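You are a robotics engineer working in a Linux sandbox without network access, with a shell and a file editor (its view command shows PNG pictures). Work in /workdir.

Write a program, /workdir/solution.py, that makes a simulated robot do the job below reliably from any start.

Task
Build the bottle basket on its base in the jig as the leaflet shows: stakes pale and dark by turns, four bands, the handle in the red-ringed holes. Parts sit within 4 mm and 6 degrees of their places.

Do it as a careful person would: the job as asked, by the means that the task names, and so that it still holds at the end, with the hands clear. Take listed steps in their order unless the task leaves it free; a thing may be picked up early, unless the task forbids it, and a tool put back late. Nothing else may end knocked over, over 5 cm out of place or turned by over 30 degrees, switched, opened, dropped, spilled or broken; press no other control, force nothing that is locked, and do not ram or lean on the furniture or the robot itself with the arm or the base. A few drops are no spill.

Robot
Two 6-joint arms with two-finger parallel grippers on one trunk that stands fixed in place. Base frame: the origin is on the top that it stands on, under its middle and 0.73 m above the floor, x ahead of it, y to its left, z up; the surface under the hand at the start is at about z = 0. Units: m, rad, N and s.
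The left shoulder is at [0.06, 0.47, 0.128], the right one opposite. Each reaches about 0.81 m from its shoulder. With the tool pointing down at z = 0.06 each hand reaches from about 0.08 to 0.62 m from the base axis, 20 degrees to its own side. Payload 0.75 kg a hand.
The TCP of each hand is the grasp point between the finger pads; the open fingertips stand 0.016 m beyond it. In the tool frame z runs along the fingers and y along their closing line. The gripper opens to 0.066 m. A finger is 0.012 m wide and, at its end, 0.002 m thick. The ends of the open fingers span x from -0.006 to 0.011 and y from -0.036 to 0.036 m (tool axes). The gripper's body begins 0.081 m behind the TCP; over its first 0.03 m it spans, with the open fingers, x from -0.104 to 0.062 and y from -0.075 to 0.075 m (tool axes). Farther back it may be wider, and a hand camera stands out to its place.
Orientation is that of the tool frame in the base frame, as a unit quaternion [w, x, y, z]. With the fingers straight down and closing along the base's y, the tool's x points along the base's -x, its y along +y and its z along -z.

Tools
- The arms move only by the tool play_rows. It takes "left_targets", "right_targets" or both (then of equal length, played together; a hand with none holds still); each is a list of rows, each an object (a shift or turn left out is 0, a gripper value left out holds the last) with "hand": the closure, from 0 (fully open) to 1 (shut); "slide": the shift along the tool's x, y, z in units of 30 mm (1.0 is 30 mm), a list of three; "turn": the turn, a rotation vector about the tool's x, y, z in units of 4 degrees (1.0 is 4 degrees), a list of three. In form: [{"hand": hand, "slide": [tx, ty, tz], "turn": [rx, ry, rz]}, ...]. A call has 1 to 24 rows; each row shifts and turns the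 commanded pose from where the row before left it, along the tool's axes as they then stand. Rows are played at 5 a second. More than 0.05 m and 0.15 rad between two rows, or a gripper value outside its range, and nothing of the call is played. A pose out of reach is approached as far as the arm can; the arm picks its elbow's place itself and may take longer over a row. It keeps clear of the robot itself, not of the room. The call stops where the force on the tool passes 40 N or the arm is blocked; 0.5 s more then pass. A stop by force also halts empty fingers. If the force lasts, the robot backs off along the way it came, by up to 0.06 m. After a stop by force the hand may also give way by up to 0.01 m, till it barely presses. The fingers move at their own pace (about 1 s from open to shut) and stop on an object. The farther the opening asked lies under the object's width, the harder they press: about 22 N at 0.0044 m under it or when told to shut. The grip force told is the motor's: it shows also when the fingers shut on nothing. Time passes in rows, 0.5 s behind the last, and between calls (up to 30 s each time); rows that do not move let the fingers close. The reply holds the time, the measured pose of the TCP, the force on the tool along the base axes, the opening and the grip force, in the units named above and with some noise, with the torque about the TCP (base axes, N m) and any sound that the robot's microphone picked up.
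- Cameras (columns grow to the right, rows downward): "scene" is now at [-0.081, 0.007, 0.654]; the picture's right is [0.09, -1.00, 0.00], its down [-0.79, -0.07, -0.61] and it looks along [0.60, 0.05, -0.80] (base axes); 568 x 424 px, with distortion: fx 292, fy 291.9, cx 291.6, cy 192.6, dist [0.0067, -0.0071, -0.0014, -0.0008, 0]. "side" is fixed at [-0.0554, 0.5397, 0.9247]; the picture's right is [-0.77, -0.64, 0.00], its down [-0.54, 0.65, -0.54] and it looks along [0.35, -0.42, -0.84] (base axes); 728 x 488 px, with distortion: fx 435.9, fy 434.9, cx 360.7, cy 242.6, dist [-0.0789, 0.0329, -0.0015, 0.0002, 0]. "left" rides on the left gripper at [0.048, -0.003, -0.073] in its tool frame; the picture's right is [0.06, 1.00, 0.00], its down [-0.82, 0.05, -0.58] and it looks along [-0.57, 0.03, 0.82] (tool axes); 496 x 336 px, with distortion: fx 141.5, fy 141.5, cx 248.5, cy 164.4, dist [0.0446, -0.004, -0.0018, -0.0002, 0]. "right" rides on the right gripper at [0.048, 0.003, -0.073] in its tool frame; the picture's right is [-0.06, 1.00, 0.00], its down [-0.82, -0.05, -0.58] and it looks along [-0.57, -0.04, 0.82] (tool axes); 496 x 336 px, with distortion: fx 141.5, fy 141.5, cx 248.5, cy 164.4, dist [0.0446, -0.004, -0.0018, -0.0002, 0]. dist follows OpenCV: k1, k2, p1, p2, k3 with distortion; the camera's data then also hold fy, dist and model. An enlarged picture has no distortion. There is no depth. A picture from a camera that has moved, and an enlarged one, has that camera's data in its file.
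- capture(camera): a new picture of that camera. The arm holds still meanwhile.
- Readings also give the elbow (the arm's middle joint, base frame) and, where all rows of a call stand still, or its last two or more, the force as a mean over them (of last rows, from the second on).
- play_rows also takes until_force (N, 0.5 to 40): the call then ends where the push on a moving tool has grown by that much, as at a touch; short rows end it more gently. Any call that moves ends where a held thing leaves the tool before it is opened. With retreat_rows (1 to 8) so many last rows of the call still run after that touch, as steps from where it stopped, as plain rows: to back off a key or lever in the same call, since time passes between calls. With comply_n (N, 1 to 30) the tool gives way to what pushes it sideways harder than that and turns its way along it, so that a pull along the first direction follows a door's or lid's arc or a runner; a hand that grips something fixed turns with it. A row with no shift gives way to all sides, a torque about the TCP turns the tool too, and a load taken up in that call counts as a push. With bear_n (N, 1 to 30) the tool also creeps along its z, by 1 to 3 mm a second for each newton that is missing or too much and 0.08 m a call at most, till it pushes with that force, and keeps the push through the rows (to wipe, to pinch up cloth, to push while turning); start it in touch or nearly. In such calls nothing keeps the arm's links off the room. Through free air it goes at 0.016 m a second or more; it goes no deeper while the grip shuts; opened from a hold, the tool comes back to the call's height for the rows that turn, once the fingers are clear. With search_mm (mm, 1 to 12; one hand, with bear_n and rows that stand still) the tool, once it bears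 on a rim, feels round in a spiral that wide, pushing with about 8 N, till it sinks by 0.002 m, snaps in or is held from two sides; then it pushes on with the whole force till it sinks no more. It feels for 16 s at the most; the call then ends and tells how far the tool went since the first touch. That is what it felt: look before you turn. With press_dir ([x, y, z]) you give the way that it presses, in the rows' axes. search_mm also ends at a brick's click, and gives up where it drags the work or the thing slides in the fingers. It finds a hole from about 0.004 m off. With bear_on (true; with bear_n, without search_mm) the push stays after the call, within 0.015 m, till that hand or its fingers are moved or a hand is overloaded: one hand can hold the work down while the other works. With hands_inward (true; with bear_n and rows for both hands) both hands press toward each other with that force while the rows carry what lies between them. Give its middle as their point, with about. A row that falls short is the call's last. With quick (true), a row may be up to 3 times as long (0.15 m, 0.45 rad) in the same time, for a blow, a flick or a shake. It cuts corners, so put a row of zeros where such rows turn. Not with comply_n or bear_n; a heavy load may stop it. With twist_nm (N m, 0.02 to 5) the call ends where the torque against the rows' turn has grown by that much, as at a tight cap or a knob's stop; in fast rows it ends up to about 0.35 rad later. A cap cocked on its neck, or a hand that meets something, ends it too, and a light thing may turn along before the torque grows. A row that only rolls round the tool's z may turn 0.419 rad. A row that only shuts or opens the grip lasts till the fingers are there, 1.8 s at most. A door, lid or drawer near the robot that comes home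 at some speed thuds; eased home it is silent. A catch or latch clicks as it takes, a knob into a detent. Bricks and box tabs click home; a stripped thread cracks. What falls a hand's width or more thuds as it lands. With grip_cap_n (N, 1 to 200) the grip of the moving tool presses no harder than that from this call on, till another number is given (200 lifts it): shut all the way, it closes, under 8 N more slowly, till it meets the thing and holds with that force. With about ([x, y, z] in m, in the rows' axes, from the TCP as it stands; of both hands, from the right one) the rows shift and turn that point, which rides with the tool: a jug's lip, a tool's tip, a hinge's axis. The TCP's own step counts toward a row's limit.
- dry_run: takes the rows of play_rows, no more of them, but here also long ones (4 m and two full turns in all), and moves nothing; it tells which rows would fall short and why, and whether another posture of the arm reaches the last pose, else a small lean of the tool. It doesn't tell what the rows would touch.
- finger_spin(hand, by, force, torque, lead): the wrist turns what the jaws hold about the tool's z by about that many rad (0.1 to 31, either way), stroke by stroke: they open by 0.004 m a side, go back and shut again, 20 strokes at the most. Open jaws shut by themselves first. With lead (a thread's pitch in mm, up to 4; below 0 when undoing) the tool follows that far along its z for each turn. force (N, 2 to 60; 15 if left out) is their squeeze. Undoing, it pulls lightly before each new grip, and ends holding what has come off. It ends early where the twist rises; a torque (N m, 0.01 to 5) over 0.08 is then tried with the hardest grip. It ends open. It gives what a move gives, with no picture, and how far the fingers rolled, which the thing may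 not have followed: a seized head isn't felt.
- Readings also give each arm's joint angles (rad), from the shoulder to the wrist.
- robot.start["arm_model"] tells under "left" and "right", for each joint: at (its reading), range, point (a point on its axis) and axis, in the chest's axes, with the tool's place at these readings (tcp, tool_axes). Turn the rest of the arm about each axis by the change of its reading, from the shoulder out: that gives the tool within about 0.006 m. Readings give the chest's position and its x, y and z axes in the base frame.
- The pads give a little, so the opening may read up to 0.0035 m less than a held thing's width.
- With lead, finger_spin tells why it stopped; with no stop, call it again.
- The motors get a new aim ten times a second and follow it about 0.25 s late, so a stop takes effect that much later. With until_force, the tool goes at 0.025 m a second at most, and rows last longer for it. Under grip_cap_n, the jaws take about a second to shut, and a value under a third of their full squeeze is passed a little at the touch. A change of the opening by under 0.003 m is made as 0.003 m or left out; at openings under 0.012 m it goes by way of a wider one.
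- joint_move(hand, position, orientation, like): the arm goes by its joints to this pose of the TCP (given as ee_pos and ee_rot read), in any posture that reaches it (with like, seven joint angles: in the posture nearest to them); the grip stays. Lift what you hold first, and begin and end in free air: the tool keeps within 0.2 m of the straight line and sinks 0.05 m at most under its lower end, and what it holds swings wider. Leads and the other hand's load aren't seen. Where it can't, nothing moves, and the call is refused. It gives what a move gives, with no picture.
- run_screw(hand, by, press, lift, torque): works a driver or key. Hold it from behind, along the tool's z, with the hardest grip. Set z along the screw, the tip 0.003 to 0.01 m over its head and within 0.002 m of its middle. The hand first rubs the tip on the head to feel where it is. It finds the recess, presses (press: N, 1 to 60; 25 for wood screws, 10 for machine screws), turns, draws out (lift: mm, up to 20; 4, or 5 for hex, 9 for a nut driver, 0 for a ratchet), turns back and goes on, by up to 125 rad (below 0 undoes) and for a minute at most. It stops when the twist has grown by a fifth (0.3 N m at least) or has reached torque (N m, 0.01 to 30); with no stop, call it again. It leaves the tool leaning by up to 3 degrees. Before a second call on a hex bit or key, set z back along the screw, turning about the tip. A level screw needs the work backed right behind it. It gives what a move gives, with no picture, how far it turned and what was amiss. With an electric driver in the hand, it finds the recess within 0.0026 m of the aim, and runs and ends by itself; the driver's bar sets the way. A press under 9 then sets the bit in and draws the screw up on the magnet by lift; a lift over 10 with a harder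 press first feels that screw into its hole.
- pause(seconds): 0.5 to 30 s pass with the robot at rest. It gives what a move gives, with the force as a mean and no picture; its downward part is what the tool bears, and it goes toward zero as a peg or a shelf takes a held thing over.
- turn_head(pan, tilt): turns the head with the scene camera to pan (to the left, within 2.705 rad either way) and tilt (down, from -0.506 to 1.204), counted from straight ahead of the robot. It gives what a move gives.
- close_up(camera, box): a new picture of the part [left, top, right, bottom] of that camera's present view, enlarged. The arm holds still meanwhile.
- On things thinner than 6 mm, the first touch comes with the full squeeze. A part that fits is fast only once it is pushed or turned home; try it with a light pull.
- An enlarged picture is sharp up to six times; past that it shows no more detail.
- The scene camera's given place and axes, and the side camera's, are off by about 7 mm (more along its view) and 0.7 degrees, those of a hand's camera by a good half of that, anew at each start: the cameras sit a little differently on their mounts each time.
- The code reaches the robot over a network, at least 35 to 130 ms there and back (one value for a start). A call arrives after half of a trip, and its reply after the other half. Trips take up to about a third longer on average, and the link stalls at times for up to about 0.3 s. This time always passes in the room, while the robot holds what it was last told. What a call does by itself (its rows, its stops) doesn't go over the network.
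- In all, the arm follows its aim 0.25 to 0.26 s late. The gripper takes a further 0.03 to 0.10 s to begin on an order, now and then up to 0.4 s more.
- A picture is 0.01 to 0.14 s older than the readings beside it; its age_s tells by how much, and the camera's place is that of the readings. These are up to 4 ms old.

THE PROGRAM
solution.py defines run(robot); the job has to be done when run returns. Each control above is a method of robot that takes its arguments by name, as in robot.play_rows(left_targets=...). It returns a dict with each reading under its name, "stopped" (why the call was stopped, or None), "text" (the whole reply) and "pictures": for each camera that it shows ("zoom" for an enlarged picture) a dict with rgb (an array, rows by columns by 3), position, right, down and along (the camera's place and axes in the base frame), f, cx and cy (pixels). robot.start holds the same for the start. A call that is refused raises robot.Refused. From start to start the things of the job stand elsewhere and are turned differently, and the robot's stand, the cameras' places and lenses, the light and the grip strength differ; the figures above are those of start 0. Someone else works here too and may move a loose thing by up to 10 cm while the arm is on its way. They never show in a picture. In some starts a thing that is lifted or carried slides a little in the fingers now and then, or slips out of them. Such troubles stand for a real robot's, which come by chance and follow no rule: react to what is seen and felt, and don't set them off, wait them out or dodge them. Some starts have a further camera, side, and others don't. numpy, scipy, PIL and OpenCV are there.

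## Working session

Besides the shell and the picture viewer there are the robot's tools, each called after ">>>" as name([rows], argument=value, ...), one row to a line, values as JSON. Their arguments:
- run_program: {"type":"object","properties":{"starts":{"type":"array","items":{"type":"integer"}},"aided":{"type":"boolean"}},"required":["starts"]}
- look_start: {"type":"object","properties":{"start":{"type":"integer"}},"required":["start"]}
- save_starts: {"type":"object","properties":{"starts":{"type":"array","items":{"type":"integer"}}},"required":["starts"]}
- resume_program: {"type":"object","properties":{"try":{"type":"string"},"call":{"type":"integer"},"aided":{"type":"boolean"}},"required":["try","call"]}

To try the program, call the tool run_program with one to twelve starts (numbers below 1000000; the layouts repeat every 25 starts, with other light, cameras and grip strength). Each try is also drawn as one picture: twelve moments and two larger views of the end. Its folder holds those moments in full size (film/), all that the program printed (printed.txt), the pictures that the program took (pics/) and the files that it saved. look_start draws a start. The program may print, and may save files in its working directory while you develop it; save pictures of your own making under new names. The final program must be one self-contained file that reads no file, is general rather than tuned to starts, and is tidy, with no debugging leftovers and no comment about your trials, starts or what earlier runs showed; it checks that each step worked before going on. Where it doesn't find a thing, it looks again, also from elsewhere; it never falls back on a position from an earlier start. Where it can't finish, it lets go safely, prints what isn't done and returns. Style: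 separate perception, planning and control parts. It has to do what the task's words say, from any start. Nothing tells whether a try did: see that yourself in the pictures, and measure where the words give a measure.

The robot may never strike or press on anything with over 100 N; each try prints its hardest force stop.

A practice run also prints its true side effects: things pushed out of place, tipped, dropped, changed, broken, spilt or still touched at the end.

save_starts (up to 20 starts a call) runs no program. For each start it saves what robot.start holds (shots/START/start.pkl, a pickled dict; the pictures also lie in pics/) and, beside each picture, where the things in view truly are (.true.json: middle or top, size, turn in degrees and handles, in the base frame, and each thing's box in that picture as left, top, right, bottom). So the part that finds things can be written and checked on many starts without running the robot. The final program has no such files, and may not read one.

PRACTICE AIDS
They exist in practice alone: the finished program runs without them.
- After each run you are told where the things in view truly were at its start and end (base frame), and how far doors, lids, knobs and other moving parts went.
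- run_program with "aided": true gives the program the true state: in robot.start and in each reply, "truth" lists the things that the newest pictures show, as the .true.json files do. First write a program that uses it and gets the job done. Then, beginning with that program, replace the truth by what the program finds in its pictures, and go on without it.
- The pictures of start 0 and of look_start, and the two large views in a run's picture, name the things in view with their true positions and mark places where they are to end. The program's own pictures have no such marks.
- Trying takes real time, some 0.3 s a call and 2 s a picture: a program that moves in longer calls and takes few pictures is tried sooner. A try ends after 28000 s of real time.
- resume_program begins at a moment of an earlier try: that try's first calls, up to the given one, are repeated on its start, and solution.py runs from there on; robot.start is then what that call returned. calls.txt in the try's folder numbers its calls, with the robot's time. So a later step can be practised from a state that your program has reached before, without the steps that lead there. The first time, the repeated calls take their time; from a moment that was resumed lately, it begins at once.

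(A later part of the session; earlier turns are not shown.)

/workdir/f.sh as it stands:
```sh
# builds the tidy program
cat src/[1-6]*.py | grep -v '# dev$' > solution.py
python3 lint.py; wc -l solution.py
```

>>> run_program(starts=[51,59,60,61,62,63,64,65,66,67,68,69], aided=true)

```text
start 51: the program ran to its end; ended at 976 s after 864 calls; force stops 0; side effects: none; picture: runs/038_start51/film.png
truly, at the start (base frame, m): pale stake middle [0.4, 0.211, 0.069], turned -90.0 degrees; pale stake middle [0.44, 0.211, 0.069], turned -90.0 degrees; pale stake middle [0.4, 0.177, 0.069], turned -90.0 degrees; pale stake middle [0.44, 0.177, 0.069], turned -90.0 degrees; pale stake middle [0.4, 0.143, 0.069], turned -90.0 degrees; pale stake middle [0.441, 0.142, 0.069], turned -90.0 degrees; pale stake middle [0.399, 0.108, 0.069], turned -90.0 degrees; pale stake middle [0.44, 0.109, 0.069], turned -90.0 degrees; dark stake middle [0.4, -0.191, 0.069], turned -90.0 degrees; dark stake middle [0.44, -0.191, 0.069], turned -90.0 degrees; dark stake middle [0.4, -0.225, 0.069], turned -90.0 degrees; dark stake middle [0.44, -0.225, 0.069], turned -90.0 degrees; dark stake middle [0.4, -0.259, 0.069], turned -90.0 degrees; dark stake middle [0.44, -0.259, 0.069], turned -90.0 degrees; black woven band middle [0.267, -0.244, 0.012], turned -125.0 degrees; striped woven band middle [0.234, 0.38, 0.012], turned 168.0 degrees
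truly, at the end (base frame, m): pale stake middle [0.377, -0.094, 0.073], turned -70.0 degrees; pale stake middle [0.333, -0.094, 0.073], turned -80.0 degrees; pale stake middle [0.409, -0.062, 0.073], turned -58.0 degrees; pale stake middle [0.301, -0.062, 0.073], turned -120.0 degrees; pale stake middle [0.407, -0.017, 0.073], turned -100.0 degrees; pale stake middle [0.301, -0.018, 0.073], turned -78.0 degrees; pale stake middle [0.377, 0.014, 0.073], turned -99.0 degrees; pale stake middle [0.333, 0.014, 0.073], turned -105.0 degrees; dark stake middle [0.396, -0.081, 0.073], turned -83.0 degrees; dark stake middle [0.314, -0.081, 0.073], turned -77.0 degrees; dark stake middle [0.412, -0.038, 0.073], turned -84.0 degrees; dark stake middle [0.297, -0.04, 0.073], turned -72.0 degrees; dark stake middle [0.396, 0.001, 0.073], turned -23.0 degrees; dark stake middle [0.314, 0.001, 0.073], turned -70.0 degrees; black woven band middle [0.353, -0.041, 0.038], turned -149.0 degrees; striped woven band middle [0.356, -0.041, 0.062], turned -100.0 degrees
The basket is built.

AGAIN=14 MISS=1 nudge=1 crown=2 calls 864

start 59: the program ran to its end; ended at 906 s after 847 calls; force stops 0; side effects: none; picture: runs/038_start59/film.png
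truly, at the start (base frame, m): pale stake middle [0.4, 0.311, 0.069], turned -90.0 degrees; pale stake middle [0.44, 0.311, 0.069], turned -90.0 degrees; pale stake middle [0.4, 0.277, 0.069], turned -90.0 degrees; pale stake middle [0.44, 0.277, 0.069], turned -90.0 degrees; pale stake middle [0.4, 0.243, 0.069], turned -90.0 degrees; pale stake middle [0.441, 0.242, 0.069], turned -90.0 degrees; pale stake middle [0.399, 0.208, 0.069], turned -90.0 degrees; pale stake middle [0.44, 0.209, 0.069], turned -90.0 degrees; dark stake middle [0.4, -0.091, 0.069], turned -90.0 degrees; dark stake middle [0.44, -0.091, 0.069], turned -90.0 degrees; dark stake middle [0.4, -0.125, 0.069], turned -90.0 degrees; dark stake middle [0.44, -0.125, 0.069], turned -90.0 degrees; dark stake middle [0.4, -0.159, 0.069], turned -90.0 degrees; dark stake middle [0.44, -0.159, 0.069], turned -90.0 degrees; black woven band middle [0.195, -0.128, 0.012], turned -166.0 degrees; striped woven band middle [0.29, 0.492, 0.012], turned -81.0 degrees
truly, at the end (base frame, m): pale stake middle [0.376, 0.007, 0.073], turned -126.0 degrees; pale stake middle [0.333, 0.006, 0.073], turned -105.0 degrees; pale stake middle [0.409, 0.038, 0.073], turned -92.0 degrees; pale stake middle [0.302, 0.038, 0.073], turned -143.0 degrees; pale stake middle [0.409, 0.082, 0.073], turned -82.0 degrees; pale stake middle [0.302, 0.082, 0.073], turned -86.0 degrees; pale stake middle [0.377, 0.113, 0.073], turned -97.0 degrees; pale stake middle [0.333, 0.114, 0.073], turned -110.0 degrees; dark stake middle [0.396, 0.019, 0.073], turned -83.0 degrees; dark stake middle [0.314, 0.019, 0.073], turned -73.0 degrees; dark stake middle [0.413, 0.06, 0.073], turned -107.0 degrees; dark stake middle [0.297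, 0.06, 0.073], turned -71.0 degrees; dark stake middle [0.396, 0.101, 0.073], turned -50.0 degrees; dark stake middle [0.314, 0.101, 0.073], turned -66.0 degrees; black woven band middle [0.354, 0.058, 0.038], turned 137.0 degrees; striped woven band middle [0.355, 0.059, 0.062], turned -16.0 degrees
The basket is built.

AGAIN=14 MISS=2 nudge=2 calls 847

start 60: the program ran to its end; ended at 1028 s after 900 calls; force stops 0; side effects: none; picture: runs/038_start60/film.png
truly, at the start (base frame, m): pale stake middle [0.4, 0.311, 0.069], turned -90.0 degrees; pale stake middle [0.44, 0.311, 0.069], turned -90.0 degrees; pale stake middle [0.4, 0.277, 0.069], turned -90.0 degrees; pale stake middle [0.44, 0.277, 0.069], turned -90.0 degrees; pale stake middle [0.4, 0.243, 0.069], turned -90.0 degrees; pale stake middle [0.441, 0.242, 0.069], turned -90.0 degrees; pale stake middle [0.399, 0.208, 0.069], turned -90.0 degrees; pale stake middle [0.44, 0.209, 0.069], turned -90.0 degrees; dark stake middle [0.4, -0.091, 0.069], turned -90.0 degrees; dark stake middle [0.44, -0.091, 0.069], turned -90.0 degrees; dark stake middle [0.4, -0.125, 0.069], turned -90.0 degrees; dark stake middle [0.44, -0.125, 0.069], turned -90.0 degrees; dark stake middle [0.4, -0.159, 0.069], turned -90.0 degrees; dark stake middle [0.44, -0.159, 0.069], turned -90.0 degrees; black woven band middle [0.211, -0.111, 0.012], turned -167.0 degrees; striped woven band middle [0.246, 0.444, 0.012], turned -147.0 degrees
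truly, at the end (base frame, m): pale stake middle [0.378, 0.006, 0.073], turned -129.0 degrees; pale stake middle [0.409, 0.082, 0.073], turned -128.0 degrees; pale stake middle [0.409, 0.038, 0.073], turned -89.0 degrees; pale stake middle [0.302, 0.037, 0.073], turned -147.0 degrees; pale stake middle [0.333, 0.008, 0.073], turned -109.0 degrees; pale stake middle [0.301, 0.082, 0.073], turned -92.0 degrees; pale stake middle [0.377, 0.114, 0.073], turned -94.0 degrees; pale stake middle [0.333, 0.113, 0.073], turned -108.0 degrees; dark stake middle [0.396, 0.019, 0.073], turned -81.0 degrees; dark stake middle [0.314, 0.019, 0.073], turned -73.0 degrees; dark stake middle [0.413, 0.06, 0.073], turned -107.0 degrees; dark stake middle [0.297, 0.06, 0.073], turned -69.0 degrees; dark stake middle [0.396, 0.101, 0.073], turned -42.0 degrees; dark stake middle [0.314, 0.101, 0.073], turned -67.0 degrees; black woven band middle [0.355, 0.059, 0.038], turned 135.0 degrees; striped woven band middle [0.355, 0.06, 0.062], turned -74.0 degrees
The basket is built.

AGAIN=16 nudge=2 crown=1 calls 900

start 61: the program ran to its end; ended at 988 s after 890 calls; force stops 0; side effects: none; picture: runs/038_start61/film.png
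truly, at the start (base frame, m): pale stake middle [0.4, 0.311, 0.069], turned -90.0 degrees; pale stake middle [0.44, 0.311, 0.069], turned -90.0 degrees; pale stake middle [0.4, 0.277, 0.069], turned -90.0 degrees; pale stake middle [0.44, 0.277, 0.069], turned -90.0 degrees; pale stake middle [0.4, 0.243, 0.069], turned -90.0 degrees; pale stake middle [0.441, 0.242, 0.069], turned -90.0 degrees; pale stake middle [0.399, 0.208, 0.069], turned -90.0 degrees; pale stake middle [0.44, 0.209, 0.069], turned -90.0 degrees; dark stake middle [0.4, -0.091, 0.069], turned -90.0 degrees; dark stake middle [0.44, -0.091, 0.069], turned -90.0 degrees; dark stake middle [0.4, -0.125, 0.069], turned -90.0 degrees; dark stake middle [0.44, -0.125, 0.069], turned -90.0 degrees; dark stake middle [0.4, -0.159, 0.069], turned -90.0 degrees; dark stake middle [0.44, -0.159, 0.069], turned -90.0 degrees; black woven band middle [0.157, -0.08, 0.012], turned 19.0 degrees; striped woven band middle [0.341, 0.499, 0.012], turned -11.0 degrees
truly, at the end (base frame, m): pale stake middle [0.377, 0.006, 0.073], turned -127.0 degrees; pale stake middle [0.409, 0.082, 0.073], turned -128.0 degrees; pale stake middle [0.409, 0.038, 0.073], turned -91.0 degrees; pale stake middle [0.302, 0.036, 0.073], turned -144.0 degrees; pale stake middle [0.331, 0.008, 0.073], turned -68.0 degrees; pale stake middle [0.301, 0.082, 0.073], turned -91.0 degrees; pale stake middle [0.377, 0.114, 0.073], turned -95.0 degrees; pale stake middle [0.333, 0.113, 0.073], turned -109.0 degrees; dark stake middle [0.395, 0.02, 0.073], turned -82.0 degrees; dark stake middle [0.314, 0.019, 0.073], turned -71.0 degrees; dark stake middle [0.413, 0.06, 0.073], turned -79.0 degrees; dark stake middle [0.297,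 0.06, 0.073], turned -69.0 degrees; dark stake middle [0.396, 0.101, 0.073], turned -43.0 degrees; dark stake middle [0.313, 0.099, 0.073], turned -66.0 degrees; black woven band middle [0.357, 0.059, 0.038], turned -51.0 degrees; striped woven band middle [0.355, 0.061, 0.062], turned -11.0 degrees
The basket is built.

AGAIN=11 nudge=6 calls 890

start 62: the program ran to its end; ended at 1010 s after 947 calls; force stops 0; side effects: none; picture: runs/038_start62/film.png
truly, at the start (base frame, m): pale stake middle [0.4, 0.311, 0.069], turned -90.0 degrees; pale stake middle [0.44, 0.311, 0.069], turned -90.0 degrees; pale stake middle [0.4, 0.277, 0.069], turned -90.0 degrees; pale stake middle [0.44, 0.277, 0.069], turned -90.0 degrees; pale stake middle [0.4, 0.243, 0.069], turned -90.0 degrees; pale stake middle [0.441, 0.242, 0.069], turned -90.0 degrees; pale stake middle [0.399, 0.208, 0.069], turned -90.0 degrees; pale stake middle [0.44, 0.209, 0.069], turned -90.0 degrees; dark stake middle [0.4, -0.091, 0.069], turned -90.0 degrees; dark stake middle [0.44, -0.091, 0.069], turned -90.0 degrees; dark stake middle [0.4, -0.125, 0.069], turned -90.0 degrees; dark stake middle [0.44, -0.125, 0.069], turned -90.0 degrees; dark stake middle [0.4, -0.159, 0.069], turned -90.0 degrees; dark stake middle [0.44, -0.159, 0.069], turned -90.0 degrees; black woven band middle [0.148, -0.061, 0.012], turned -113.0 degrees; striped woven band middle [0.354, 0.453, 0.012], turned 150.0 degrees
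truly, at the end (base frame, m): pale stake middle [0.377, 0.006, 0.073], turned -131.0 degrees; pale stake middle [0.409, 0.082, 0.073], turned -130.0 degrees; pale stake middle [0.409, 0.038, 0.073], turned -93.0 degrees; pale stake middle [0.301, 0.038, 0.073], turned -142.0 degrees; pale stake middle [0.331, 0.008, 0.073], turned -68.0 degrees; pale stake middle [0.301, 0.082, 0.073], turned -81.0 degrees; pale stake middle [0.377, 0.114, 0.073], turned -95.0 degrees; pale stake middle [0.333, 0.114, 0.073], turned -111.0 degrees; dark stake middle [0.396, 0.019, 0.073], turned -81.0 degrees; dark stake middle [0.314, 0.019, 0.073], turned -73.0 degrees; dark stake middle [0.413, 0.06, 0.073], turned -108.0 degrees; dark stake middle [0.296, 0.062, 0.073], turned -71.0 degrees; dark stake middle [0.396, 0.101, 0.073], turned -47.0 degrees; dark stake middle [0.314, 0.101, 0.073], turned -68.0 degrees; black woven band middle [0.355, 0.06, 0.038], turned -180.0 degrees; striped woven band middle [0.353, 0.06, 0.062], turned 156.0 degrees
The basket is built.

AGAIN=15 MISS=1 nudge=4 crown=1 calls 947

start 63: the program ran to its end; ended at 1047 s after 966 calls; force stops 0; side effects: none; picture: runs/038_start63/film.png
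truly, at the start (base frame, m): pale stake middle [0.4, 0.311, 0.069], turned -90.0 degrees; pale stake middle [0.44, 0.311, 0.069], turned -90.0 degrees; pale stake middle [0.4, 0.277, 0.069], turned -90.0 degrees; pale stake middle [0.44, 0.277, 0.069], turned -90.0 degrees; pale stake middle [0.4, 0.243, 0.069], turned -90.0 degrees; pale stake middle [0.441, 0.242, 0.069], turned -90.0 degrees; pale stake middle [0.399, 0.208, 0.069], turned -90.0 degrees; pale stake middle [0.44, 0.209, 0.069], turned -90.0 degrees; dark stake middle [0.4, -0.091, 0.069], turned -90.0 degrees; dark stake middle [0.44, -0.091, 0.069], turned -90.0 degrees; dark stake middle [0.4, -0.125, 0.069], turned -90.0 degrees; dark stake middle [0.44, -0.125, 0.069], turned -90.0 degrees; dark stake middle [0.4, -0.159, 0.069], turned -90.0 degrees; dark stake middle [0.44, -0.159, 0.069], turned -90.0 degrees; black woven band middle [0.16, -0.016, 0.012], turned -105.0 degrees; striped woven band middle [0.355, 0.505, 0.012], turned -113.0 degrees
truly, at the end (base frame, m): pale stake middle [0.377, 0.006, 0.073], turned -142.0 degrees; pale stake middle [0.409, 0.082, 0.073], turned -130.0 degrees; pale stake middle [0.409, 0.038, 0.073], turned -92.0 degrees; pale stake middle [0.301, 0.038, 0.073], turned -143.0 degrees; pale stake middle [0.333, 0.006, 0.073], turned -69.0 degrees; pale stake middle [0.302, 0.082, 0.073], turned -88.0 degrees; pale stake middle [0.377, 0.113, 0.073], turned -95.0 degrees; pale stake middle [0.333, 0.114, 0.073], turned -108.0 degrees; dark stake middle [0.396, 0.019, 0.073], turned -81.0 degrees; dark stake middle [0.314, 0.019, 0.073], turned -73.0 degrees; dark stake middle [0.413, 0.06, 0.073], turned -99.0 degrees; dark stake middle [0.297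, 0.06, 0.073], turned -68.0 degrees; dark stake middle [0.396, 0.101, 0.073], turned -46.0 degrees; dark stake middle [0.314, 0.101, 0.073], turned -69.0 degrees; black woven band middle [0.354, 0.06, 0.038], turned -153.0 degrees; striped woven band middle [0.354, 0.06, 0.062], turned -121.0 degrees
The basket is built.

AGAIN=18 MISS=1 nudge=4 crown=2 calls 966

start 64: the program ran to its end; ended at 951 s after 877 calls; force stops 0; side effects: none; picture: runs/038_start64/film.png
truly, at the start (base frame, m): pale stake middle [0.4, 0.311, 0.069], turned -90.0 degrees; pale stake middle [0.44, 0.311, 0.069], turned -90.0 degrees; pale stake middle [0.4, 0.277, 0.069], turned -90.0 degrees; pale stake middle [0.44, 0.277, 0.069], turned -90.0 degrees; pale stake middle [0.4, 0.243, 0.069], turned -90.0 degrees; pale stake middle [0.441, 0.242, 0.069], turned -90.0 degrees; pale stake middle [0.399, 0.208, 0.069], turned -90.0 degrees; pale stake middle [0.44, 0.209, 0.069], turned -90.0 degrees; dark stake middle [0.4, -0.091, 0.069], turned -90.0 degrees; dark stake middle [0.44, -0.091, 0.069], turned -90.0 degrees; dark stake middle [0.4, -0.125, 0.069], turned -90.0 degrees; dark stake middle [0.44, -0.125, 0.069], turned -90.0 degrees; dark stake middle [0.4, -0.159, 0.069], turned -90.0 degrees; dark stake middle [0.44, -0.159, 0.069], turned -90.0 degrees; black woven band middle [0.172, -0.058, 0.012], turned -87.0 degrees; striped woven band middle [0.347, 0.506, 0.012], turned 52.0 degrees
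truly, at the end (base frame, m): pale stake middle [0.377, 0.007, 0.073], turned -101.0 degrees; pale stake middle [0.408, 0.083, 0.073], turned -130.0 degrees; pale stake middle [0.408, 0.038, 0.073], turned -67.0 degrees; pale stake middle [0.301, 0.04, 0.073], turned -143.0 degrees; pale stake middle [0.333, 0.007, 0.073], turned -74.0 degrees; pale stake middle [0.301, 0.083, 0.073], turned -89.0 degrees; pale stake middle [0.377, 0.114, 0.073], turned -94.0 degrees; pale stake middle [0.333, 0.114, 0.073], turned -107.0 degrees; dark stake middle [0.396, 0.019, 0.073], turned -80.0 degrees; dark stake middle [0.315, 0.021, 0.073], turned -71.0 degrees; dark stake middle [0.413, 0.061, 0.073], turned -78.0 degrees; dark stake middle [0.297, 0.06, 0.073], turned -67.0 degrees; dark stake middle [0.396, 0.101, 0.073], turned -41.0 degrees; dark stake middle [0.314, 0.101, 0.073], turned -65.0 degrees; black woven band middle [0.355, 0.059, 0.038], turned -155.0 degrees; striped woven band middle [0.355, 0.059, 0.062], turned 49.0 degrees
The basket is built.

AGAIN=17 MISS=2 nudge=1 calls 877

start 65: the program ran to its end; ended at 1017 s after 932 calls; force stops 0; side effects: none; picture: runs/038_start65/film.png
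truly, at the start (base frame, m): pale stake middle [0.4, 0.311, 0.069], turned -90.0 degrees; pale stake middle [0.44, 0.311, 0.069], turned -90.0 degrees; pale stake middle [0.4, 0.277, 0.069], turned -90.0 degrees; pale stake middle [0.44, 0.277, 0.069], turned -90.0 degrees; pale stake middle [0.4, 0.243, 0.069], turned -90.0 degrees; pale stake middle [0.441, 0.242, 0.069], turned -90.0 degrees; pale stake middle [0.399, 0.208, 0.069], turned -90.0 degrees; pale stake middle [0.44, 0.209, 0.069], turned -90.0 degrees; dark stake middle [0.4, -0.091, 0.069], turned -90.0 degrees; dark stake middle [0.44, -0.091, 0.069], turned -90.0 degrees; dark stake middle [0.4, -0.125, 0.069], turned -90.0 degrees; dark stake middle [0.44, -0.125, 0.069], turned -90.0 degrees; dark stake middle [0.4, -0.159, 0.069], turned -90.0 degrees; dark stake middle [0.44, -0.159, 0.069], turned -90.0 degrees; black woven band middle [0.158, -0.097, 0.012], turned -60.0 degrees; striped woven band middle [0.289, 0.449, 0.012], turned -13.0 degrees
truly, at the end (base frame, m): pale stake middle [0.377, 0.008, 0.073], turned -127.0 degrees; pale stake middle [0.408, 0.08, 0.073], turned -132.0 degrees; pale stake middle [0.409, 0.038, 0.073], turned -90.0 degrees; pale stake middle [0.301, 0.04, 0.073], turned -143.0 degrees; pale stake middle [0.333, 0.006, 0.073], turned -107.0 degrees; pale stake middle [0.301, 0.084, 0.073], turned -97.0 degrees; pale stake middle [0.377, 0.114, 0.073], turned -93.0 degrees; pale stake middle [0.333, 0.114, 0.073], turned -108.0 degrees; dark stake middle [0.395, 0.021, 0.073], turned -84.0 degrees; dark stake middle [0.314, 0.019, 0.073], turned -72.0 degrees; dark stake middle [0.413, 0.06, 0.073], turned -105.0 degrees; dark stake middle [0.299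, 0.06, 0.073], turned -69.0 degrees; dark stake middle [0.396, 0.101, 0.073], turned -44.0 degrees; dark stake middle [0.314, 0.101, 0.073], turned -68.0 degrees; black woven band middle [0.353, 0.06, 0.038], turned -127.0 degrees; striped woven band middle [0.355, 0.06, 0.062], turned 60.0 degrees
The basket is built.

AGAIN=12 MISS=1 nudge=7 calls 932

start 66: the program ran to its end; ended at 899 s after 832 calls; force stops 0; side effects: none; picture: runs/038_start66/film.png
truly, at the start (base frame, m): pale stake middle [0.35, 0.211, 0.069], turned -90.0 degrees; pale stake middle [0.39, 0.211, 0.069], turned -90.0 degrees; pale stake middle [0.35, 0.177, 0.069], turned -90.0 degrees; pale stake middle [0.39, 0.177, 0.069], turned -90.0 degrees; pale stake middle [0.35, 0.143, 0.069], turned -90.0 degrees; pale stake middle [0.391, 0.142, 0.069], turned -90.0 degrees; pale stake middle [0.349, 0.108, 0.069], turned -90.0 degrees; pale stake middle [0.39, 0.109, 0.069], turned -90.0 degrees; dark stake middle [0.35, -0.191, 0.069], turned -90.0 degrees; dark stake middle [0.39, -0.191, 0.069], turned -90.0 degrees; dark stake middle [0.35, -0.225, 0.069], turned -90.0 degrees; dark stake middle [0.39, -0.225, 0.069], turned -90.0 degrees; dark stake middle [0.35, -0.259, 0.069], turned -90.0 degrees; dark stake middle [0.39, -0.259, 0.069], turned -90.0 degrees; black woven band middle [0.088, -0.166, 0.012], turned 111.0 degrees; striped woven band middle [0.241, 0.356, 0.012], turned 122.0 degrees
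truly, at the end (base frame, m): pale stake middle [0.327, -0.094, 0.073], turned -107.0 degrees; pale stake middle [0.283, -0.093, 0.073], turned -84.0 degrees; pale stake middle [0.359, -0.062, 0.073], turned -146.0 degrees; pale stake middle [0.253, -0.062, 0.073], turned -122.0 degrees; pale stake middle [0.359, -0.018, 0.073], turned -103.0 degrees; pale stake middle [0.253, -0.018, 0.073], turned -80.0 degrees; pale stake middle [0.327, 0.014, 0.073], turned -104.0 degrees; pale stake middle [0.285, 0.014, 0.073], turned -112.0 degrees; dark stake middle [0.346, -0.081, 0.073], turned -82.0 degrees; dark stake middle [0.264, -0.081, 0.073], turned -71.0 degrees; dark stake middle [0.363, -0.04, 0.073], turned -112.0 degrees; dark stake middle [0.249, -0.04, 0.073], turned -72.0 degrees; dark stake middle [0.346, 0.001, 0.073], turned -107.0 degrees; dark stake middle [0.264, 0.001, 0.073], turned -60.0 degrees; black woven band middle [0.305, -0.041, 0.038], turned 29.0 degrees; striped woven band middle [0.304, -0.041, 0.062], turned -140.0 degrees
The basket is built.

AGAIN=6 nudge=4 calls 832

start 67: the program ran to its end; ended at 1009 s after 922 calls; force stops 0; side effects: none; picture: runs/038_start67/film.png
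truly, at the start (base frame, m): pale stake middle [0.4, 0.311, 0.069], turned -90.0 degrees; pale stake middle [0.44, 0.311, 0.069], turned -90.0 degrees; pale stake middle [0.4, 0.277, 0.069], turned -90.0 degrees; pale stake middle [0.44, 0.277, 0.069], turned -90.0 degrees; pale stake middle [0.4, 0.243, 0.069], turned -90.0 degrees; pale stake middle [0.441, 0.242, 0.069], turned -90.0 degrees; pale stake middle [0.399, 0.208, 0.069], turned -90.0 degrees; pale stake middle [0.44, 0.209, 0.069], turned -90.0 degrees; dark stake middle [0.4, -0.091, 0.069], turned -90.0 degrees; dark stake middle [0.44, -0.091, 0.069], turned -90.0 degrees; dark stake middle [0.4, -0.125, 0.069], turned -90.0 degrees; dark stake middle [0.44, -0.125, 0.069], turned -90.0 degrees; dark stake middle [0.4, -0.159, 0.069], turned -90.0 degrees; dark stake middle [0.44, -0.159, 0.069], turned -90.0 degrees; black woven band middle [0.176, -0.115, 0.012], turned -160.0 degrees; striped woven band middle [0.349, 0.423, 0.012], turned -174.0 degrees
truly, at the end (base frame, m): pale stake middle [0.377, 0.006, 0.073], turned -130.0 degrees; pale stake middle [0.408, 0.082, 0.073], turned -133.0 degrees; pale stake middle [0.409, 0.038, 0.073], turned -98.0 degrees; pale stake middle [0.303, 0.04, 0.073], turned -143.0 degrees; pale stake middle [0.333, 0.007, 0.073], turned -104.0 degrees; pale stake middle [0.301, 0.082, 0.073], turned -90.0 degrees; pale stake middle [0.378, 0.112, 0.073], turned -97.0 degrees; pale stake middle [0.333, 0.114, 0.073], turned -109.0 degrees; dark stake middle [0.395, 0.02, 0.073], turned -82.0 degrees; dark stake middle [0.315, 0.02, 0.073], turned -72.0 degrees; dark stake middle [0.412, 0.063, 0.073], turned -105.0 degrees; dark stake middle [0.297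, 0.06, 0.073], turned -69.0 degrees; dark stake middle [0.396, 0.101, 0.073], turned -43.0 degrees; dark stake middle [0.314, 0.101, 0.073], turned -67.0 degrees; black woven band middle [0.355, 0.06, 0.038], turned 137.0 degrees; striped woven band middle [0.357, 0.06, 0.062], turned -156.0 degrees
Trying again, because the striped band was not gripped.
The basket is built.

AGAIN=11 nudge=6 TROUBLE=1 calls 922

start 68: the program ran to its end; ended at 993 s after 921 calls; force stops 0; side effects: none; picture: runs/038_start68/film.png
truly, at the start (base frame, m): pale stake middle [0.4, 0.261, 0.069], turned -90.0 degrees; pale stake middle [0.44, 0.261, 0.069], turned -90.0 degrees; pale stake middle [0.4, 0.227, 0.069], turned -90.0 degrees; pale stake middle [0.44, 0.227, 0.069], turned -90.0 degrees; pale stake middle [0.4, 0.193, 0.069], turned -90.0 degrees; pale stake middle [0.441, 0.192, 0.069], turned -90.0 degrees; pale stake middle [0.399, 0.158, 0.069], turned -90.0 degrees; pale stake middle [0.44, 0.159, 0.069], turned -90.0 degrees; dark stake middle [0.4, -0.141, 0.069], turned -90.0 degrees; dark stake middle [0.44, -0.141, 0.069], turned -90.0 degrees; dark stake middle [0.4, -0.175, 0.069], turned -90.0 degrees; dark stake middle [0.44, -0.175, 0.069], turned -90.0 degrees; dark stake middle [0.4, -0.209, 0.069], turned -90.0 degrees; dark stake middle [0.44, -0.209, 0.069], turned -90.0 degrees; black woven band middle [0.154, -0.133, 0.012], turned -62.0 degrees; striped woven band middle [0.242, 0.359, 0.012], turned -94.0 degrees
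truly, at the end (base frame, m): pale stake middle [0.377, -0.044, 0.073], turned -114.0 degrees; pale stake middle [0.333, -0.044, 0.073], turned -116.0 degrees; pale stake middle [0.409, -0.012, 0.073], turned -95.0 degrees; pale stake middle [0.302, -0.012, 0.073], turned -139.0 degrees; pale stake middle [0.409, 0.032, 0.073], turned -125.0 degrees; pale stake middle [0.301, 0.032, 0.073], turned -83.0 degrees; pale stake middle [0.377, 0.063, 0.073], turned -96.0 degrees; pale stake middle [0.332, 0.062, 0.073], turned -114.0 degrees; dark stake middle [0.396, -0.031, 0.073], turned -83.0 degrees; dark stake middle [0.314, -0.031, 0.073], turned -74.0 degrees; dark stake middle [0.413, 0.01, 0.073], turned -84.0 degrees; dark stake middle [0.297, 0.01, 0.073], turned -71.0 degrees; dark stake middle [0.396, 0.051, 0.073], turned -112.0 degrees; dark stake middle [0.314, 0.051, 0.073], turned -89.0 degrees; black woven band middle [0.354, 0.01, 0.038], turned -133.0 degrees; striped woven band middle [0.356, 0.01, 0.062], turned 1.0 degrees
The basket is built.

AGAIN=15 crown=3 calls 921

start 69: the program ran to its end; ended at 1040 s after 967 calls; force stops 0; side effects: none; picture: runs/038_start69/film.png
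truly, at the start (base frame, m): pale stake middle [0.4, 0.261, 0.069], turned -90.0 degrees; pale stake middle [0.44, 0.261, 0.069], turned -90.0 degrees; pale stake middle [0.4, 0.227, 0.069], turned -90.0 degrees; pale stake middle [0.44, 0.227, 0.069], turned -90.0 degrees; pale stake middle [0.4, 0.193, 0.069], turned -90.0 degrees; pale stake middle [0.441, 0.192, 0.069], turned -90.0 degrees; pale stake middle [0.399, 0.158, 0.069], turned -90.0 degrees; pale stake middle [0.44, 0.159, 0.069], turned -90.0 degrees; dark stake middle [0.4, -0.141, 0.069], turned -90.0 degrees; dark stake middle [0.44, -0.141, 0.069], turned -90.0 degrees; dark stake middle [0.4, -0.175, 0.069], turned -90.0 degrees; dark stake middle [0.44, -0.175, 0.069], turned -90.0 degrees; dark stake middle [0.4, -0.209, 0.069], turned -90.0 degrees; dark stake middle [0.44, -0.209, 0.069], turned -90.0 degrees; black woven band middle [0.118, -0.158, 0.012], turned -134.0 degrees; striped woven band middle [0.353, 0.418, 0.012], turned 88.0 degrees
truly, at the end (base frame, m): pale stake middle [0.376, -0.043, 0.073], turned -122.0 degrees; pale stake middle [0.332, -0.043, 0.073], turned -102.0 degrees; pale stake middle [0.408, -0.012, 0.073], turned -97.0 degrees; pale stake middle [0.301, -0.012, 0.073], turned -132.0 degrees; pale stake middle [0.406, 0.034, 0.073], turned -78.0 degrees; pale stake middle [0.302, 0.032, 0.073], turned -84.0 degrees; pale stake middle [0.375, 0.063, 0.073], turned -97.0 degrees; pale stake middle [0.332, 0.061, 0.073], turned -112.0 degrees; dark stake middle [0.395, -0.031, 0.073], turned -83.0 degrees; dark stake middle [0.313, -0.03, 0.073], turned -73.0 degrees; dark stake middle [0.412, 0.01, 0.073], turned -91.0 degrees; dark stake middle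 [0.297, 0.011, 0.073], turned -69.0 degrees; dark stake middle [0.395, 0.052, 0.073], turned -107.0 degrees; dark stake middle [0.315, 0.05, 0.073], turned -69.0 degrees; black woven band middle [0.354, 0.009, 0.038], turned 149.0 degrees; striped woven band middle [0.357, 0.009, 0.062], turned 88.0 degrees
The basket is built.

AGAIN=12 MISS=2 nudge=2 crown=4 calls 967
```

```bash
cd /workdir && cat > q48.py <<'E'
import re,glob,sys,numpy as np
V=r'\[([^]]*)\]'
for f in sorted(f for p in sys.argv[1:] for f in glob.glob('runs/%s*/notes.txt'%p)):
    T=open(f).read(); out=[]
    for m in re.finditer(r'(\d+) (dark|pale) \d+ racked [^\n]*? op [\d.]+ [^h\n]*held '+V,T):
        v=np.array(m[3].split(),float)
        if abs(v[2])>2 or abs(v[3])>6: out.append((m[1],m[2],v[[0,2,3]].tolist()))
    for m in re.finditer(r'lying [^\n]*? op [\d.]+ held '+V+' '+V,T):
        v=np.array((m[1]+' '+m[2]).split(),float)
        if abs(v[2])>4 or np.abs(v[3:5]).max()>2.5: out.append(('band',v.tolist()))
    for m in re.finditer(r'standing [^\n]*? op [\d.]+ held '+V,T):
        v=np.array(m[1].split(),float)
        if abs(v[2])>3 or np.abs(v[3:]).max()>9: out.append(('handle',v[[2,3,4,8]].tolist()))
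    if out: print(f[5:-10],out)
E
python3 q48.py 031 034 036 038; grep -h "top band" runs/038*/notes.txt | tr '\n' ' '; for d in runs/038*; do grep -E "^check" $d/notes.txt | tail -1| awk '{printf "%s ", $6}'; done
```

```text
031_start26 [('380', 'pale', [-0.1, -2.1, 0.3]), ('480', 'pale', [0.3, 2.3, 1.2])]
031_start31 [('band', [0.1, -1.0, -3.1, 2.05, -8.44, -1.48])]
031_start37 [('band', [0.9, 0.7, -4.7, -4.49, -7.17, 1.19]), ('band', [0.4, -2.8, -3.7, -3.75, -7.12, 3.89]), ('band', [2.2, 5.4, -3.0, -2.92, -6.16, -2.91])]
031_start42 [('60', 'dark', [0.1, -2.3, 2.1]), ('129', 'dark', [0.1, -2.1, 2.4])]
036_start58 [('band', [-5.5, -2.5, -4.4, -1.01, -1.68, 4.5])]
038_start62 [('band', [-4.2, -1.6, -4.7, -1.73, -1.35, 3.08]), ('band', [1.5, 0.9, -5.3, 0.83, 0.76, 0.93])]
top band [-1.1 -0.5] top band [1.2 -0.5] top band [-1.1 -1.8] top band [-1.7 -2.0] top band [-1.3 -0.3] top band [-0.9 0.1] top band [-0.6 -0.9] top band [-0.2 -0.0] top band [-0.8 -0.9] top band [0.1 0.6] top band [-1.5 0.3] top band [-0.1 -1.2] 4.0 0.6 4.0 -0.6 -1.5 1.5 -3.5 -3.8 3.7 -1.8 -1.4 -3.3 
```

```bash
cd /workdir && sh f.sh && wc -l solution.py && grep -n "dev\b\|truth\|pickle\|open(" solution.py | head -20
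```

```text
unused: ['run']
undefined: []
2122 solution.py
2122 solution.py
```

```bash
cd /workdir && sed -n 1,420p solution.py
```

```text
"""Builds the bottle basket in the leaflet's order: dark stakes, pale stakes, four bands, handle.

The head camera finds the parts. Each arm then learns its own errors by looking at the holes of
the base, and every part is measured in the fingers before it is set down.

Parts of this file: dimensions, geometry, calibration, perception, planning, control, the job.
Poses are 4 x 4 matrices, in metres, in a frame whose z = 0 is the table.
"""
import itertools
from collections import Counter
from contextlib import suppress
from dataclasses import dataclass
from functools import partial
from typing import Callable

import cv2
import numpy as np
from scipy import ndimage
from scipy.optimize import least_squares
from scipy.spatial.transform import Rotation

# ======================================================================================
# Dimensions of the kit
# ======================================================================================

BASE_TOP = 0.026
BASE_RADIUS = 0.070
HOLE_CIRCLE = 0.058
HOLE_RADIUS = 0.0039
HOLE_PLANE = 0.0253             # where a bore begins, under its chamfer
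HOLE_COUNT = 16
HANDLE_HOLES = (0, 8)           # the red-ringed ones
HOLE_FLOOR = 0.010
JIG_RADIUS = 0.125              # to its corners

STAKE_RADIUS = 0.0035           # the handle is made of the same rod
STAKE_LENGTH = 0.126
STAKE_TOP = HOLE_FLOOR + STAKE_LENGTH
STAKE_HOLES = {"dark": (2, 4, 6, 10, 12, 14), "pale": (1, 3, 5, 7, 9, 11, 13, 15)}
TAPER_LENGTH = 0.004
TAPER_WIDTH = 0.0015
RACK_TOP = 0.024
RACK_FLOOR = 0.006
RACK_PITCH = (0.040, 0.034)

BAND_RADIUS = 0.065             # to the middle of the wall
BAND_WALL = 0.003
BAND_OUTSIDE = BAND_RADIUS + BAND_WALL / 2
BAND_HEIGHT = 0.024
BAND_ORDER = ("black", "striped", "striped", "red")

LEG_LENGTH = 0.135              # of the handle, up to its half-round arch
HANDLE_SPAN = 2 * HOLE_CIRCLE
BLOCK_TOP = 0.034

UP = np.array([0.0, 0.0, 1.0])


# ======================================================================================
# Geometry
# ======================================================================================

def unit(v):
    v = np.asarray(v, float)
    return v / np.linalg.norm(v, axis=-1, keepdims=True)


def turn(vector):
    """The rotation matrix of a rotation vector."""
    return cv2.Rodrigues(np.asarray(vector, float).reshape(3, 1))[0]


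def turn_vector(matrix):
    return Rotation.from_matrix(matrix[:3, :3]).as_rotvec()


def pose(position=(0, 0, 0), rotation=None):
    result = np.eye(4)
    result[:3, 3] = position
    if rotation is not None:
        result[:3, :3] = rotation
    return result


def small_pose(six):
    """The pose made of a shift and a rotation vector."""
    return pose(six[:3], turn(six[3:6]))


def inverse(frame):
    return pose(-frame[:3, :3].T @ frame[:3, 3], frame[:3, :3].T)


def apply(frame, points):
    return np.asarray(points, float) @ frame[:3, :3].T + frame[:3, 3]


def shifted(frame, by):
    return pose(frame[:3, 3] + by, frame[:3, :3])


def blend(first, second, share):
    """The pose that lies this share of the way from the first pose to the second."""
    rotation = first[:3, :3] @ turn(share * turn_vector(first[:3, :3].T @ second[:3, :3]))
    return pose(first[:3, 3] + share * (second[:3, 3] - first[:3, 3]), rotation)


def heading(angle):
    """Level unit vectors at these angles from the x axis."""
    angle = np.asarray(angle, float)
    return np.stack([np.cos(angle), np.sin(angle), np.zeros_like(angle)], axis=-1)


def bearing(vector):
    return float(np.arctan2(vector[1], vector[0]))


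def wrapped(angle):
    return (angle + np.pi) % (2 * np.pi) - np.pi


def at_height(points, z):
    points = np.array(points, float)
    points[..., 2] = z
    return points


def level(vector):
    return at_height(vector, 0.0)


def circle(centre, radius, count=24, start=0.0):
    return np.asarray(centre) + radius * heading(start + np.arange(count) * 2 * np.pi / count)


def leaning(azimuth, lean):
    """Tool axes: fingers down, then leant towards the azimuth, with the camera underneath."""
    return turn(azimuth * UP) @ turn([0, -lean, 0]) @ np.diag([-1.0, 1.0, -1.0])


def segment_distance(points, starts, ends):
    """Distances from points (n) to segments (m), as an n x m array."""
    along = np.atleast_2d(ends) - np.atleast_2d(starts)
    offset = np.atleast_2d(points)[:, None] - np.atleast_2d(starts)
    share = np.clip((offset * along).sum(-1) / np.maximum((along * along).sum(-1), 1e-12), 0, 1)
    return np.linalg.norm(offset - share[..., None] * along, axis=-1)


SHARPEST_ZOOM = 6


class View:
    """A picture together with its lens and the pose of its camera."""

    def __init__(self, picture, frame=None):
        self.picture = picture
        self.height, self.width = picture["rgb"].shape[:2]
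        self.focal = np.array([picture["f"], picture.get("fy", picture["f"])], float)
        self.middle = np.array([picture["cx"], picture["cy"]], float)
        self.distortion = np.asarray(picture.get("dist", np.zeros(5)), float)
        axes = np.stack([picture["right"], picture["down"], picture["along"]], axis=1)
        self.given = pose(picture["position"], Rotation.from_matrix(axes).as_matrix())
        self.frame = self.given if frame is None else frame

    def placed(self, frame):
        return View(self.picture, frame)

    @property
    def eye(self):
        return self.frame[:3, 3]

    def project(self, points, frame=None):
        local = apply(inverse(self.frame if frame is None else frame), points)
        flat = local[..., :2] / np.maximum(local[..., 2:], 1e-3)
        if self.distortion.any():
            k1, k2, p1, p2, _ = self.distortion
            x, y = flat[..., 0], flat[..., 1]
            r2 = np.minimum(x * x + y * y, 6.0)
            gain = 1 + k1 * r2 + k2 * r2 * r2
            flat = np.stack([x * gain + 2 * p1 * x * y + p2 * (r2 + 2 * x * x),
                             y * gain + 2 * p2 * x * y + p1 * (r2 + 2 * y * y)], axis=-1)
        return flat * self.focal + self.middle

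    def shows(self, points, margin=1.0):
        pixels = self.project(points)
        limit = np.array([self.width, self.height]) - 1 - margin
        return ((pixels >= margin) & (pixels <= limit)).all(-1)

    def colours(self, points):
        """The colours seen where these points lie (the border's, outside the picture)."""
        pixels = self.project(points).astype(np.float32)
        rows = pixels.reshape(-1, pixels.shape[-2], 2)
        image = self.picture["rgb"].astype(np.float32)
        parts = [cv2.remap(image, rows[i:i + 30000], None, cv2.INTER_LINEAR,
                           borderMode=cv2.BORDER_REPLICATE) for i in range(0, len(rows), 30000)]
        return np.concatenate(parts).reshape(pixels.shape[:-1] + (3,))

    def box_around(self, points, margin):
        """A box inside the picture, of the picture's shape, that holds these points and a margin."""
        size = np.array([self.width, self.height], float)
        pixels = self.project(points)
        rim = self.focal * margin / np.linalg.norm(np.asarray(points) - self.eye, axis=1, keepdims=True)
        low, high = np.clip((pixels - rim).min(0), 0, size), np.clip((pixels + rim).max(0), 0, size)
        span = size * np.clip(((high - low) / size).max(), 1 / SHARPEST_ZOOM, 1.0)
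        corner = np.clip((low + high - span) / 2, 0, size - span)
        return [float(v) for v in (*corner, *(corner + span))]


def level_grid(centre, half_width, step):
    """Points of a level square, indexed by x and then by y."""
    ticks = np.arange(-round(half_width / step), round(half_width / step) + 1) * step
    x, y = np.meshgrid(ticks, ticks, indexing="ij")
    return np.asarray(centre) + np.stack([x, y, np.zeros_like(x)], axis=-1)


class Kinematics:
    """An arm as its motors read it."""

    JOINTS = [0, 1, 3, 4, 5, 6]     # the third of the seven listed joints does not move

    def __init__(self, model, chest):
        self.rest = np.array(model["at"])[self.JOINTS]
        self.limits = np.array(model["range"])[self.JOINTS]
        self.points = apply(chest, np.array(model["point"])[self.JOINTS])
        self.axes = unit(np.array(model["axis"])[self.JOINTS]) @ chest[:3, :3].T
        tool_axes = Rotation.from_matrix(np.array(model["tool_axes"]).T).as_matrix()
        self.tool = chest @ pose(model["tcp"], tool_axes)
        self.shoulder = self.points[1]

    def links(self, joints):
        """The motion of each link away from the rest posture."""
        motion, motions = np.eye(4), []
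        for point, axis, angle in zip(self.points, self.axes, joints - self.rest):
            rotation = turn(axis * angle)
            motion = motion @ pose(point - rotation @ point, rotation)
            motions.append(motion)
        return np.array(motions)

    def forward(self, joints):
        return self.links(joints)[-1] @ self.tool

    def skeleton(self, joints):
        """Points on the six joint axes, those axes, and the tool pose."""
        links = self.links(joints)
        points = np.einsum("nij,nj->ni", links[:, :3, :3], self.points) + links[:, :3, 3]
        return points, np.einsum("nij,nj->ni", links[:, :3, :3], self.axes), links[-1] @ self.tool

    def jacobian(self, joints, point=None):
        points, axes, tool = self.skeleton(joints)
        point = tool[:3, 3] if point is None else point
        return np.vstack([np.cross(axes, point - points).T, axes.T]), tool

    def solve(self, target, seed):
        """Joint angles near the seed that reach the target, or None."""
        joints = np.array(seed, float)
        for _ in range(40):
            jacobian, tool = self.jacobian(joints)
            error = np.r_[target[:3, 3] - tool[:3, 3], turn_vector(target[:3, :3] @ tool[:3, :3].T)]
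            if np.abs(error).max() < 1e-6:
                return joints
            step = np.linalg.solve(jacobian.T @ jacobian + 1e-6 * np.eye(6), jacobian.T @ error)
            joints += step * min(1.0, 0.4 / np.abs(step).max())
        return None


# ======================================================================================
# Calibration
# ======================================================================================

MARK_NOISE = 0.00015            # of a hole's measured centre


def mark_errors(view, frame, marks, seen):
    """How far the marks lie from where they were seen, in units of the noise."""
    distance = np.linalg.norm(marks - view.eye, axis=1, keepdims=True)
    error = (view.project(marks, frame) - view.project(seen)) / view.focal * distance / MARK_NOISE
    return softened(error.ravel())


def softened(error):
    """Errors rescaled so that far outliers weigh little in a least-squares fit."""
    return np.sign(error) * np.sqrt(9.0 * np.log1p(error * error / 9.0))


class ArmModel:
    """Where a hand and its camera truly are for given joint readings.

    The unknowns are the joints' zero errors, the sag of shoulder and elbow, the camera's seat
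    and the place of the arm's stand. Each picture of known marks refines them.
    """

    PRIOR = np.r_[[0.02] * 3, [0.05] * 3, [0.02] * 2, [0.004] * 3, [0.008] * 3,
                  0.02, 0.02, 0.002, 0.003, 0.003, 0.01]
    PLAY = np.r_[[0.0003] * 3, [0.001] * 3]      # what is left unexplained in any one posture

    def __init__(self, kinematics, camera_seat):
        self.kinematics = kinematics
        self.camera_seat = camera_seat
        self.values = np.zeros(len(self.PRIOR))
        self.weight = np.diag(1 / self.PRIOR)    # square root of the information matrix
        self.play = np.zeros(6)
        self.middle = np.zeros(3)                # of the fingers' gap, which a pinched stake shows

    def tool(self, joints, values=None, play=None):
        values = self.values if values is None else values
        points = self.kinematics.skeleton(joints)[0]
        levers = np.linalg.norm((points[4] - points[1:3])[:, :2], axis=1)
        bent = joints + values[:6]
        bent[1:3] += values[6:8] * (levers - (0.45, 0.3))
        stand = pose(self.kinematics.shoulder)
        placed = stand @ small_pose(values[14:20]) @ inverse(stand) @ self.kinematics.forward(bent)
        return placed @ small_pose(self.play if play is None else play) @ pose(self.middle)

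    def seat(self, values=None):
        """The camera's pose in the tool frame."""
        return pose(-self.middle) @ self.camera_seat @ small_pose((self.values if values is None else values)[8:14])

    def joints_for(self, target, seed):
        """The readings at which the tool is truly at the target, or None."""
        joints = np.array(seed, float)
        for _ in range(3):
            wanted = self.kinematics.forward(joints) @ inverse(self.tool(joints)) @ target
            joints = self.kinematics.solve(wanted, joints)
            if joints is None:
                return None
        return joints

    def learn(self, joints, view, marks, seen, keep=True):
        """Fits the model to marks seen by the hand camera; returns the corrected view."""
        count = len(self.values)

        def camera(x):
            return self.tool(joints, x[:count], x[count:]) @ self.seat(x[:count])

        def errors(x):
            return np.r_[self.weight @ (x[:count] - self.values), x[count:] / self.PLAY,
                         mark_errors(view, camera(x), marks, seen)]

        fit = least_squares(errors, np.r_[self.values, self.play], x_scale=0.001, max_nfev=30)
        if keep:
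            covariance = np.linalg.inv(fit.jac.T @ fit.jac)[:count, :count]
            self.weight = np.linalg.cholesky(np.linalg.inv(covariance)).T
            self.values, self.play = fit.x[:count], fit.x[count:]
        return view.placed(camera(fit.x))


def fit_fixed_camera(view, marks, seen):
    """The view moved so that the marks appear where they were seen."""
    def errors(x):
        return np.r_[x / np.r_[[0.03] * 3, [0.012] * 3],
                     mark_errors(view, view.frame @ small_pose(x), marks, seen)]
    return view.placed(view.frame @ small_pose(least_squares(errors, np.zeros(6), x_scale=0.001).x))


# ======================================================================================
# Perception: the base and its holes
# ======================================================================================

@dataclass
class Base:
    centre: np.ndarray
    angle: float                # of hole 0, a red-ringed one

    @property
    def holes(self):
        return circle(at_height(self.centre, HOLE_PLANE), HOLE_CIRCLE, HOLE_COUNT, self.angle)

    @property
    def outline(self):
        return circle(at_height(self.centre, BASE_TOP), BASE_RADIUS + 0.008)


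def disc_kernel(inner, outer):
    ticks = np.arange(-int(outer), int(outer) + 1)
    radius = np.hypot(*np.meshgrid(ticks, ticks))
    kernel = ((radius >= inner) & (radius <= outer)).astype(np.float32)
    return kernel / kernel.sum()


def mean_around(image, inner, outer):
    return cv2.filter2D(image.astype(np.float32), -1, disc_kernel(inner, outer))


def redness(colours):
    return np.log((colours[..., 0] + 8) / (colours[..., 1] + 8))


def greenness(colours):
    """From 0 for wood and bands to 1 for the table."""
    return np.clip((-0.05 - redness(colours)) / 0.1, 0, 1)


def table_corners(view):
    """The least and the greatest coordinates of the table's top."""
    grid = level_grid((0.35, 0, 0), 0.9, 0.01)
    table = grid[ndimage.binary_opening((greenness(view.colours(grid)) > 0.5) & view.shows(grid), iterations=2)]
    return table.min(0, initial=0.0), table.max(0, initial=0.0)


def best_peaks(score, count, apart):
    """The indices of the highest local maxima of an array."""
    peaks = np.argwhere(score == ndimage.maximum_filter(score, size=apart))
    return [tuple(p) for p in peaks[np.argsort(-score[tuple(peaks.T)])[:count]]]


def base_candidates(view, step=0.004):
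    """Places on the table that look like the brown disc on its paler jig, best first."""
    grid = level_grid([0.3, 0.0, BASE_TOP], 0.5, step)
    red = redness(view.colours(grid)) * view.shows(grid)
    radius = BASE_RADIUS / step
    score = mean_around(np.minimum(red, 0.6), 0, 0.85 * radius) \
        - 0.5 * mean_around(np.clip(red, 0, 0.6), 1.15 * radius, 1.3 * radius)
    return [grid[p] for p in best_peaks(score, 3, int(radius))]


def match_hole_ring(view, centre, angles, step=0.001):
    """Searches the base's plane for the ring of holes. Returns its holes as seen, and a score."""
    grid = level_grid(at_height(centre, HOLE_PLANE), 0.11, step)
    colours = view.colours(grid)
    around = mean_around(colours[..., 0], 5.5, 7.5)
```

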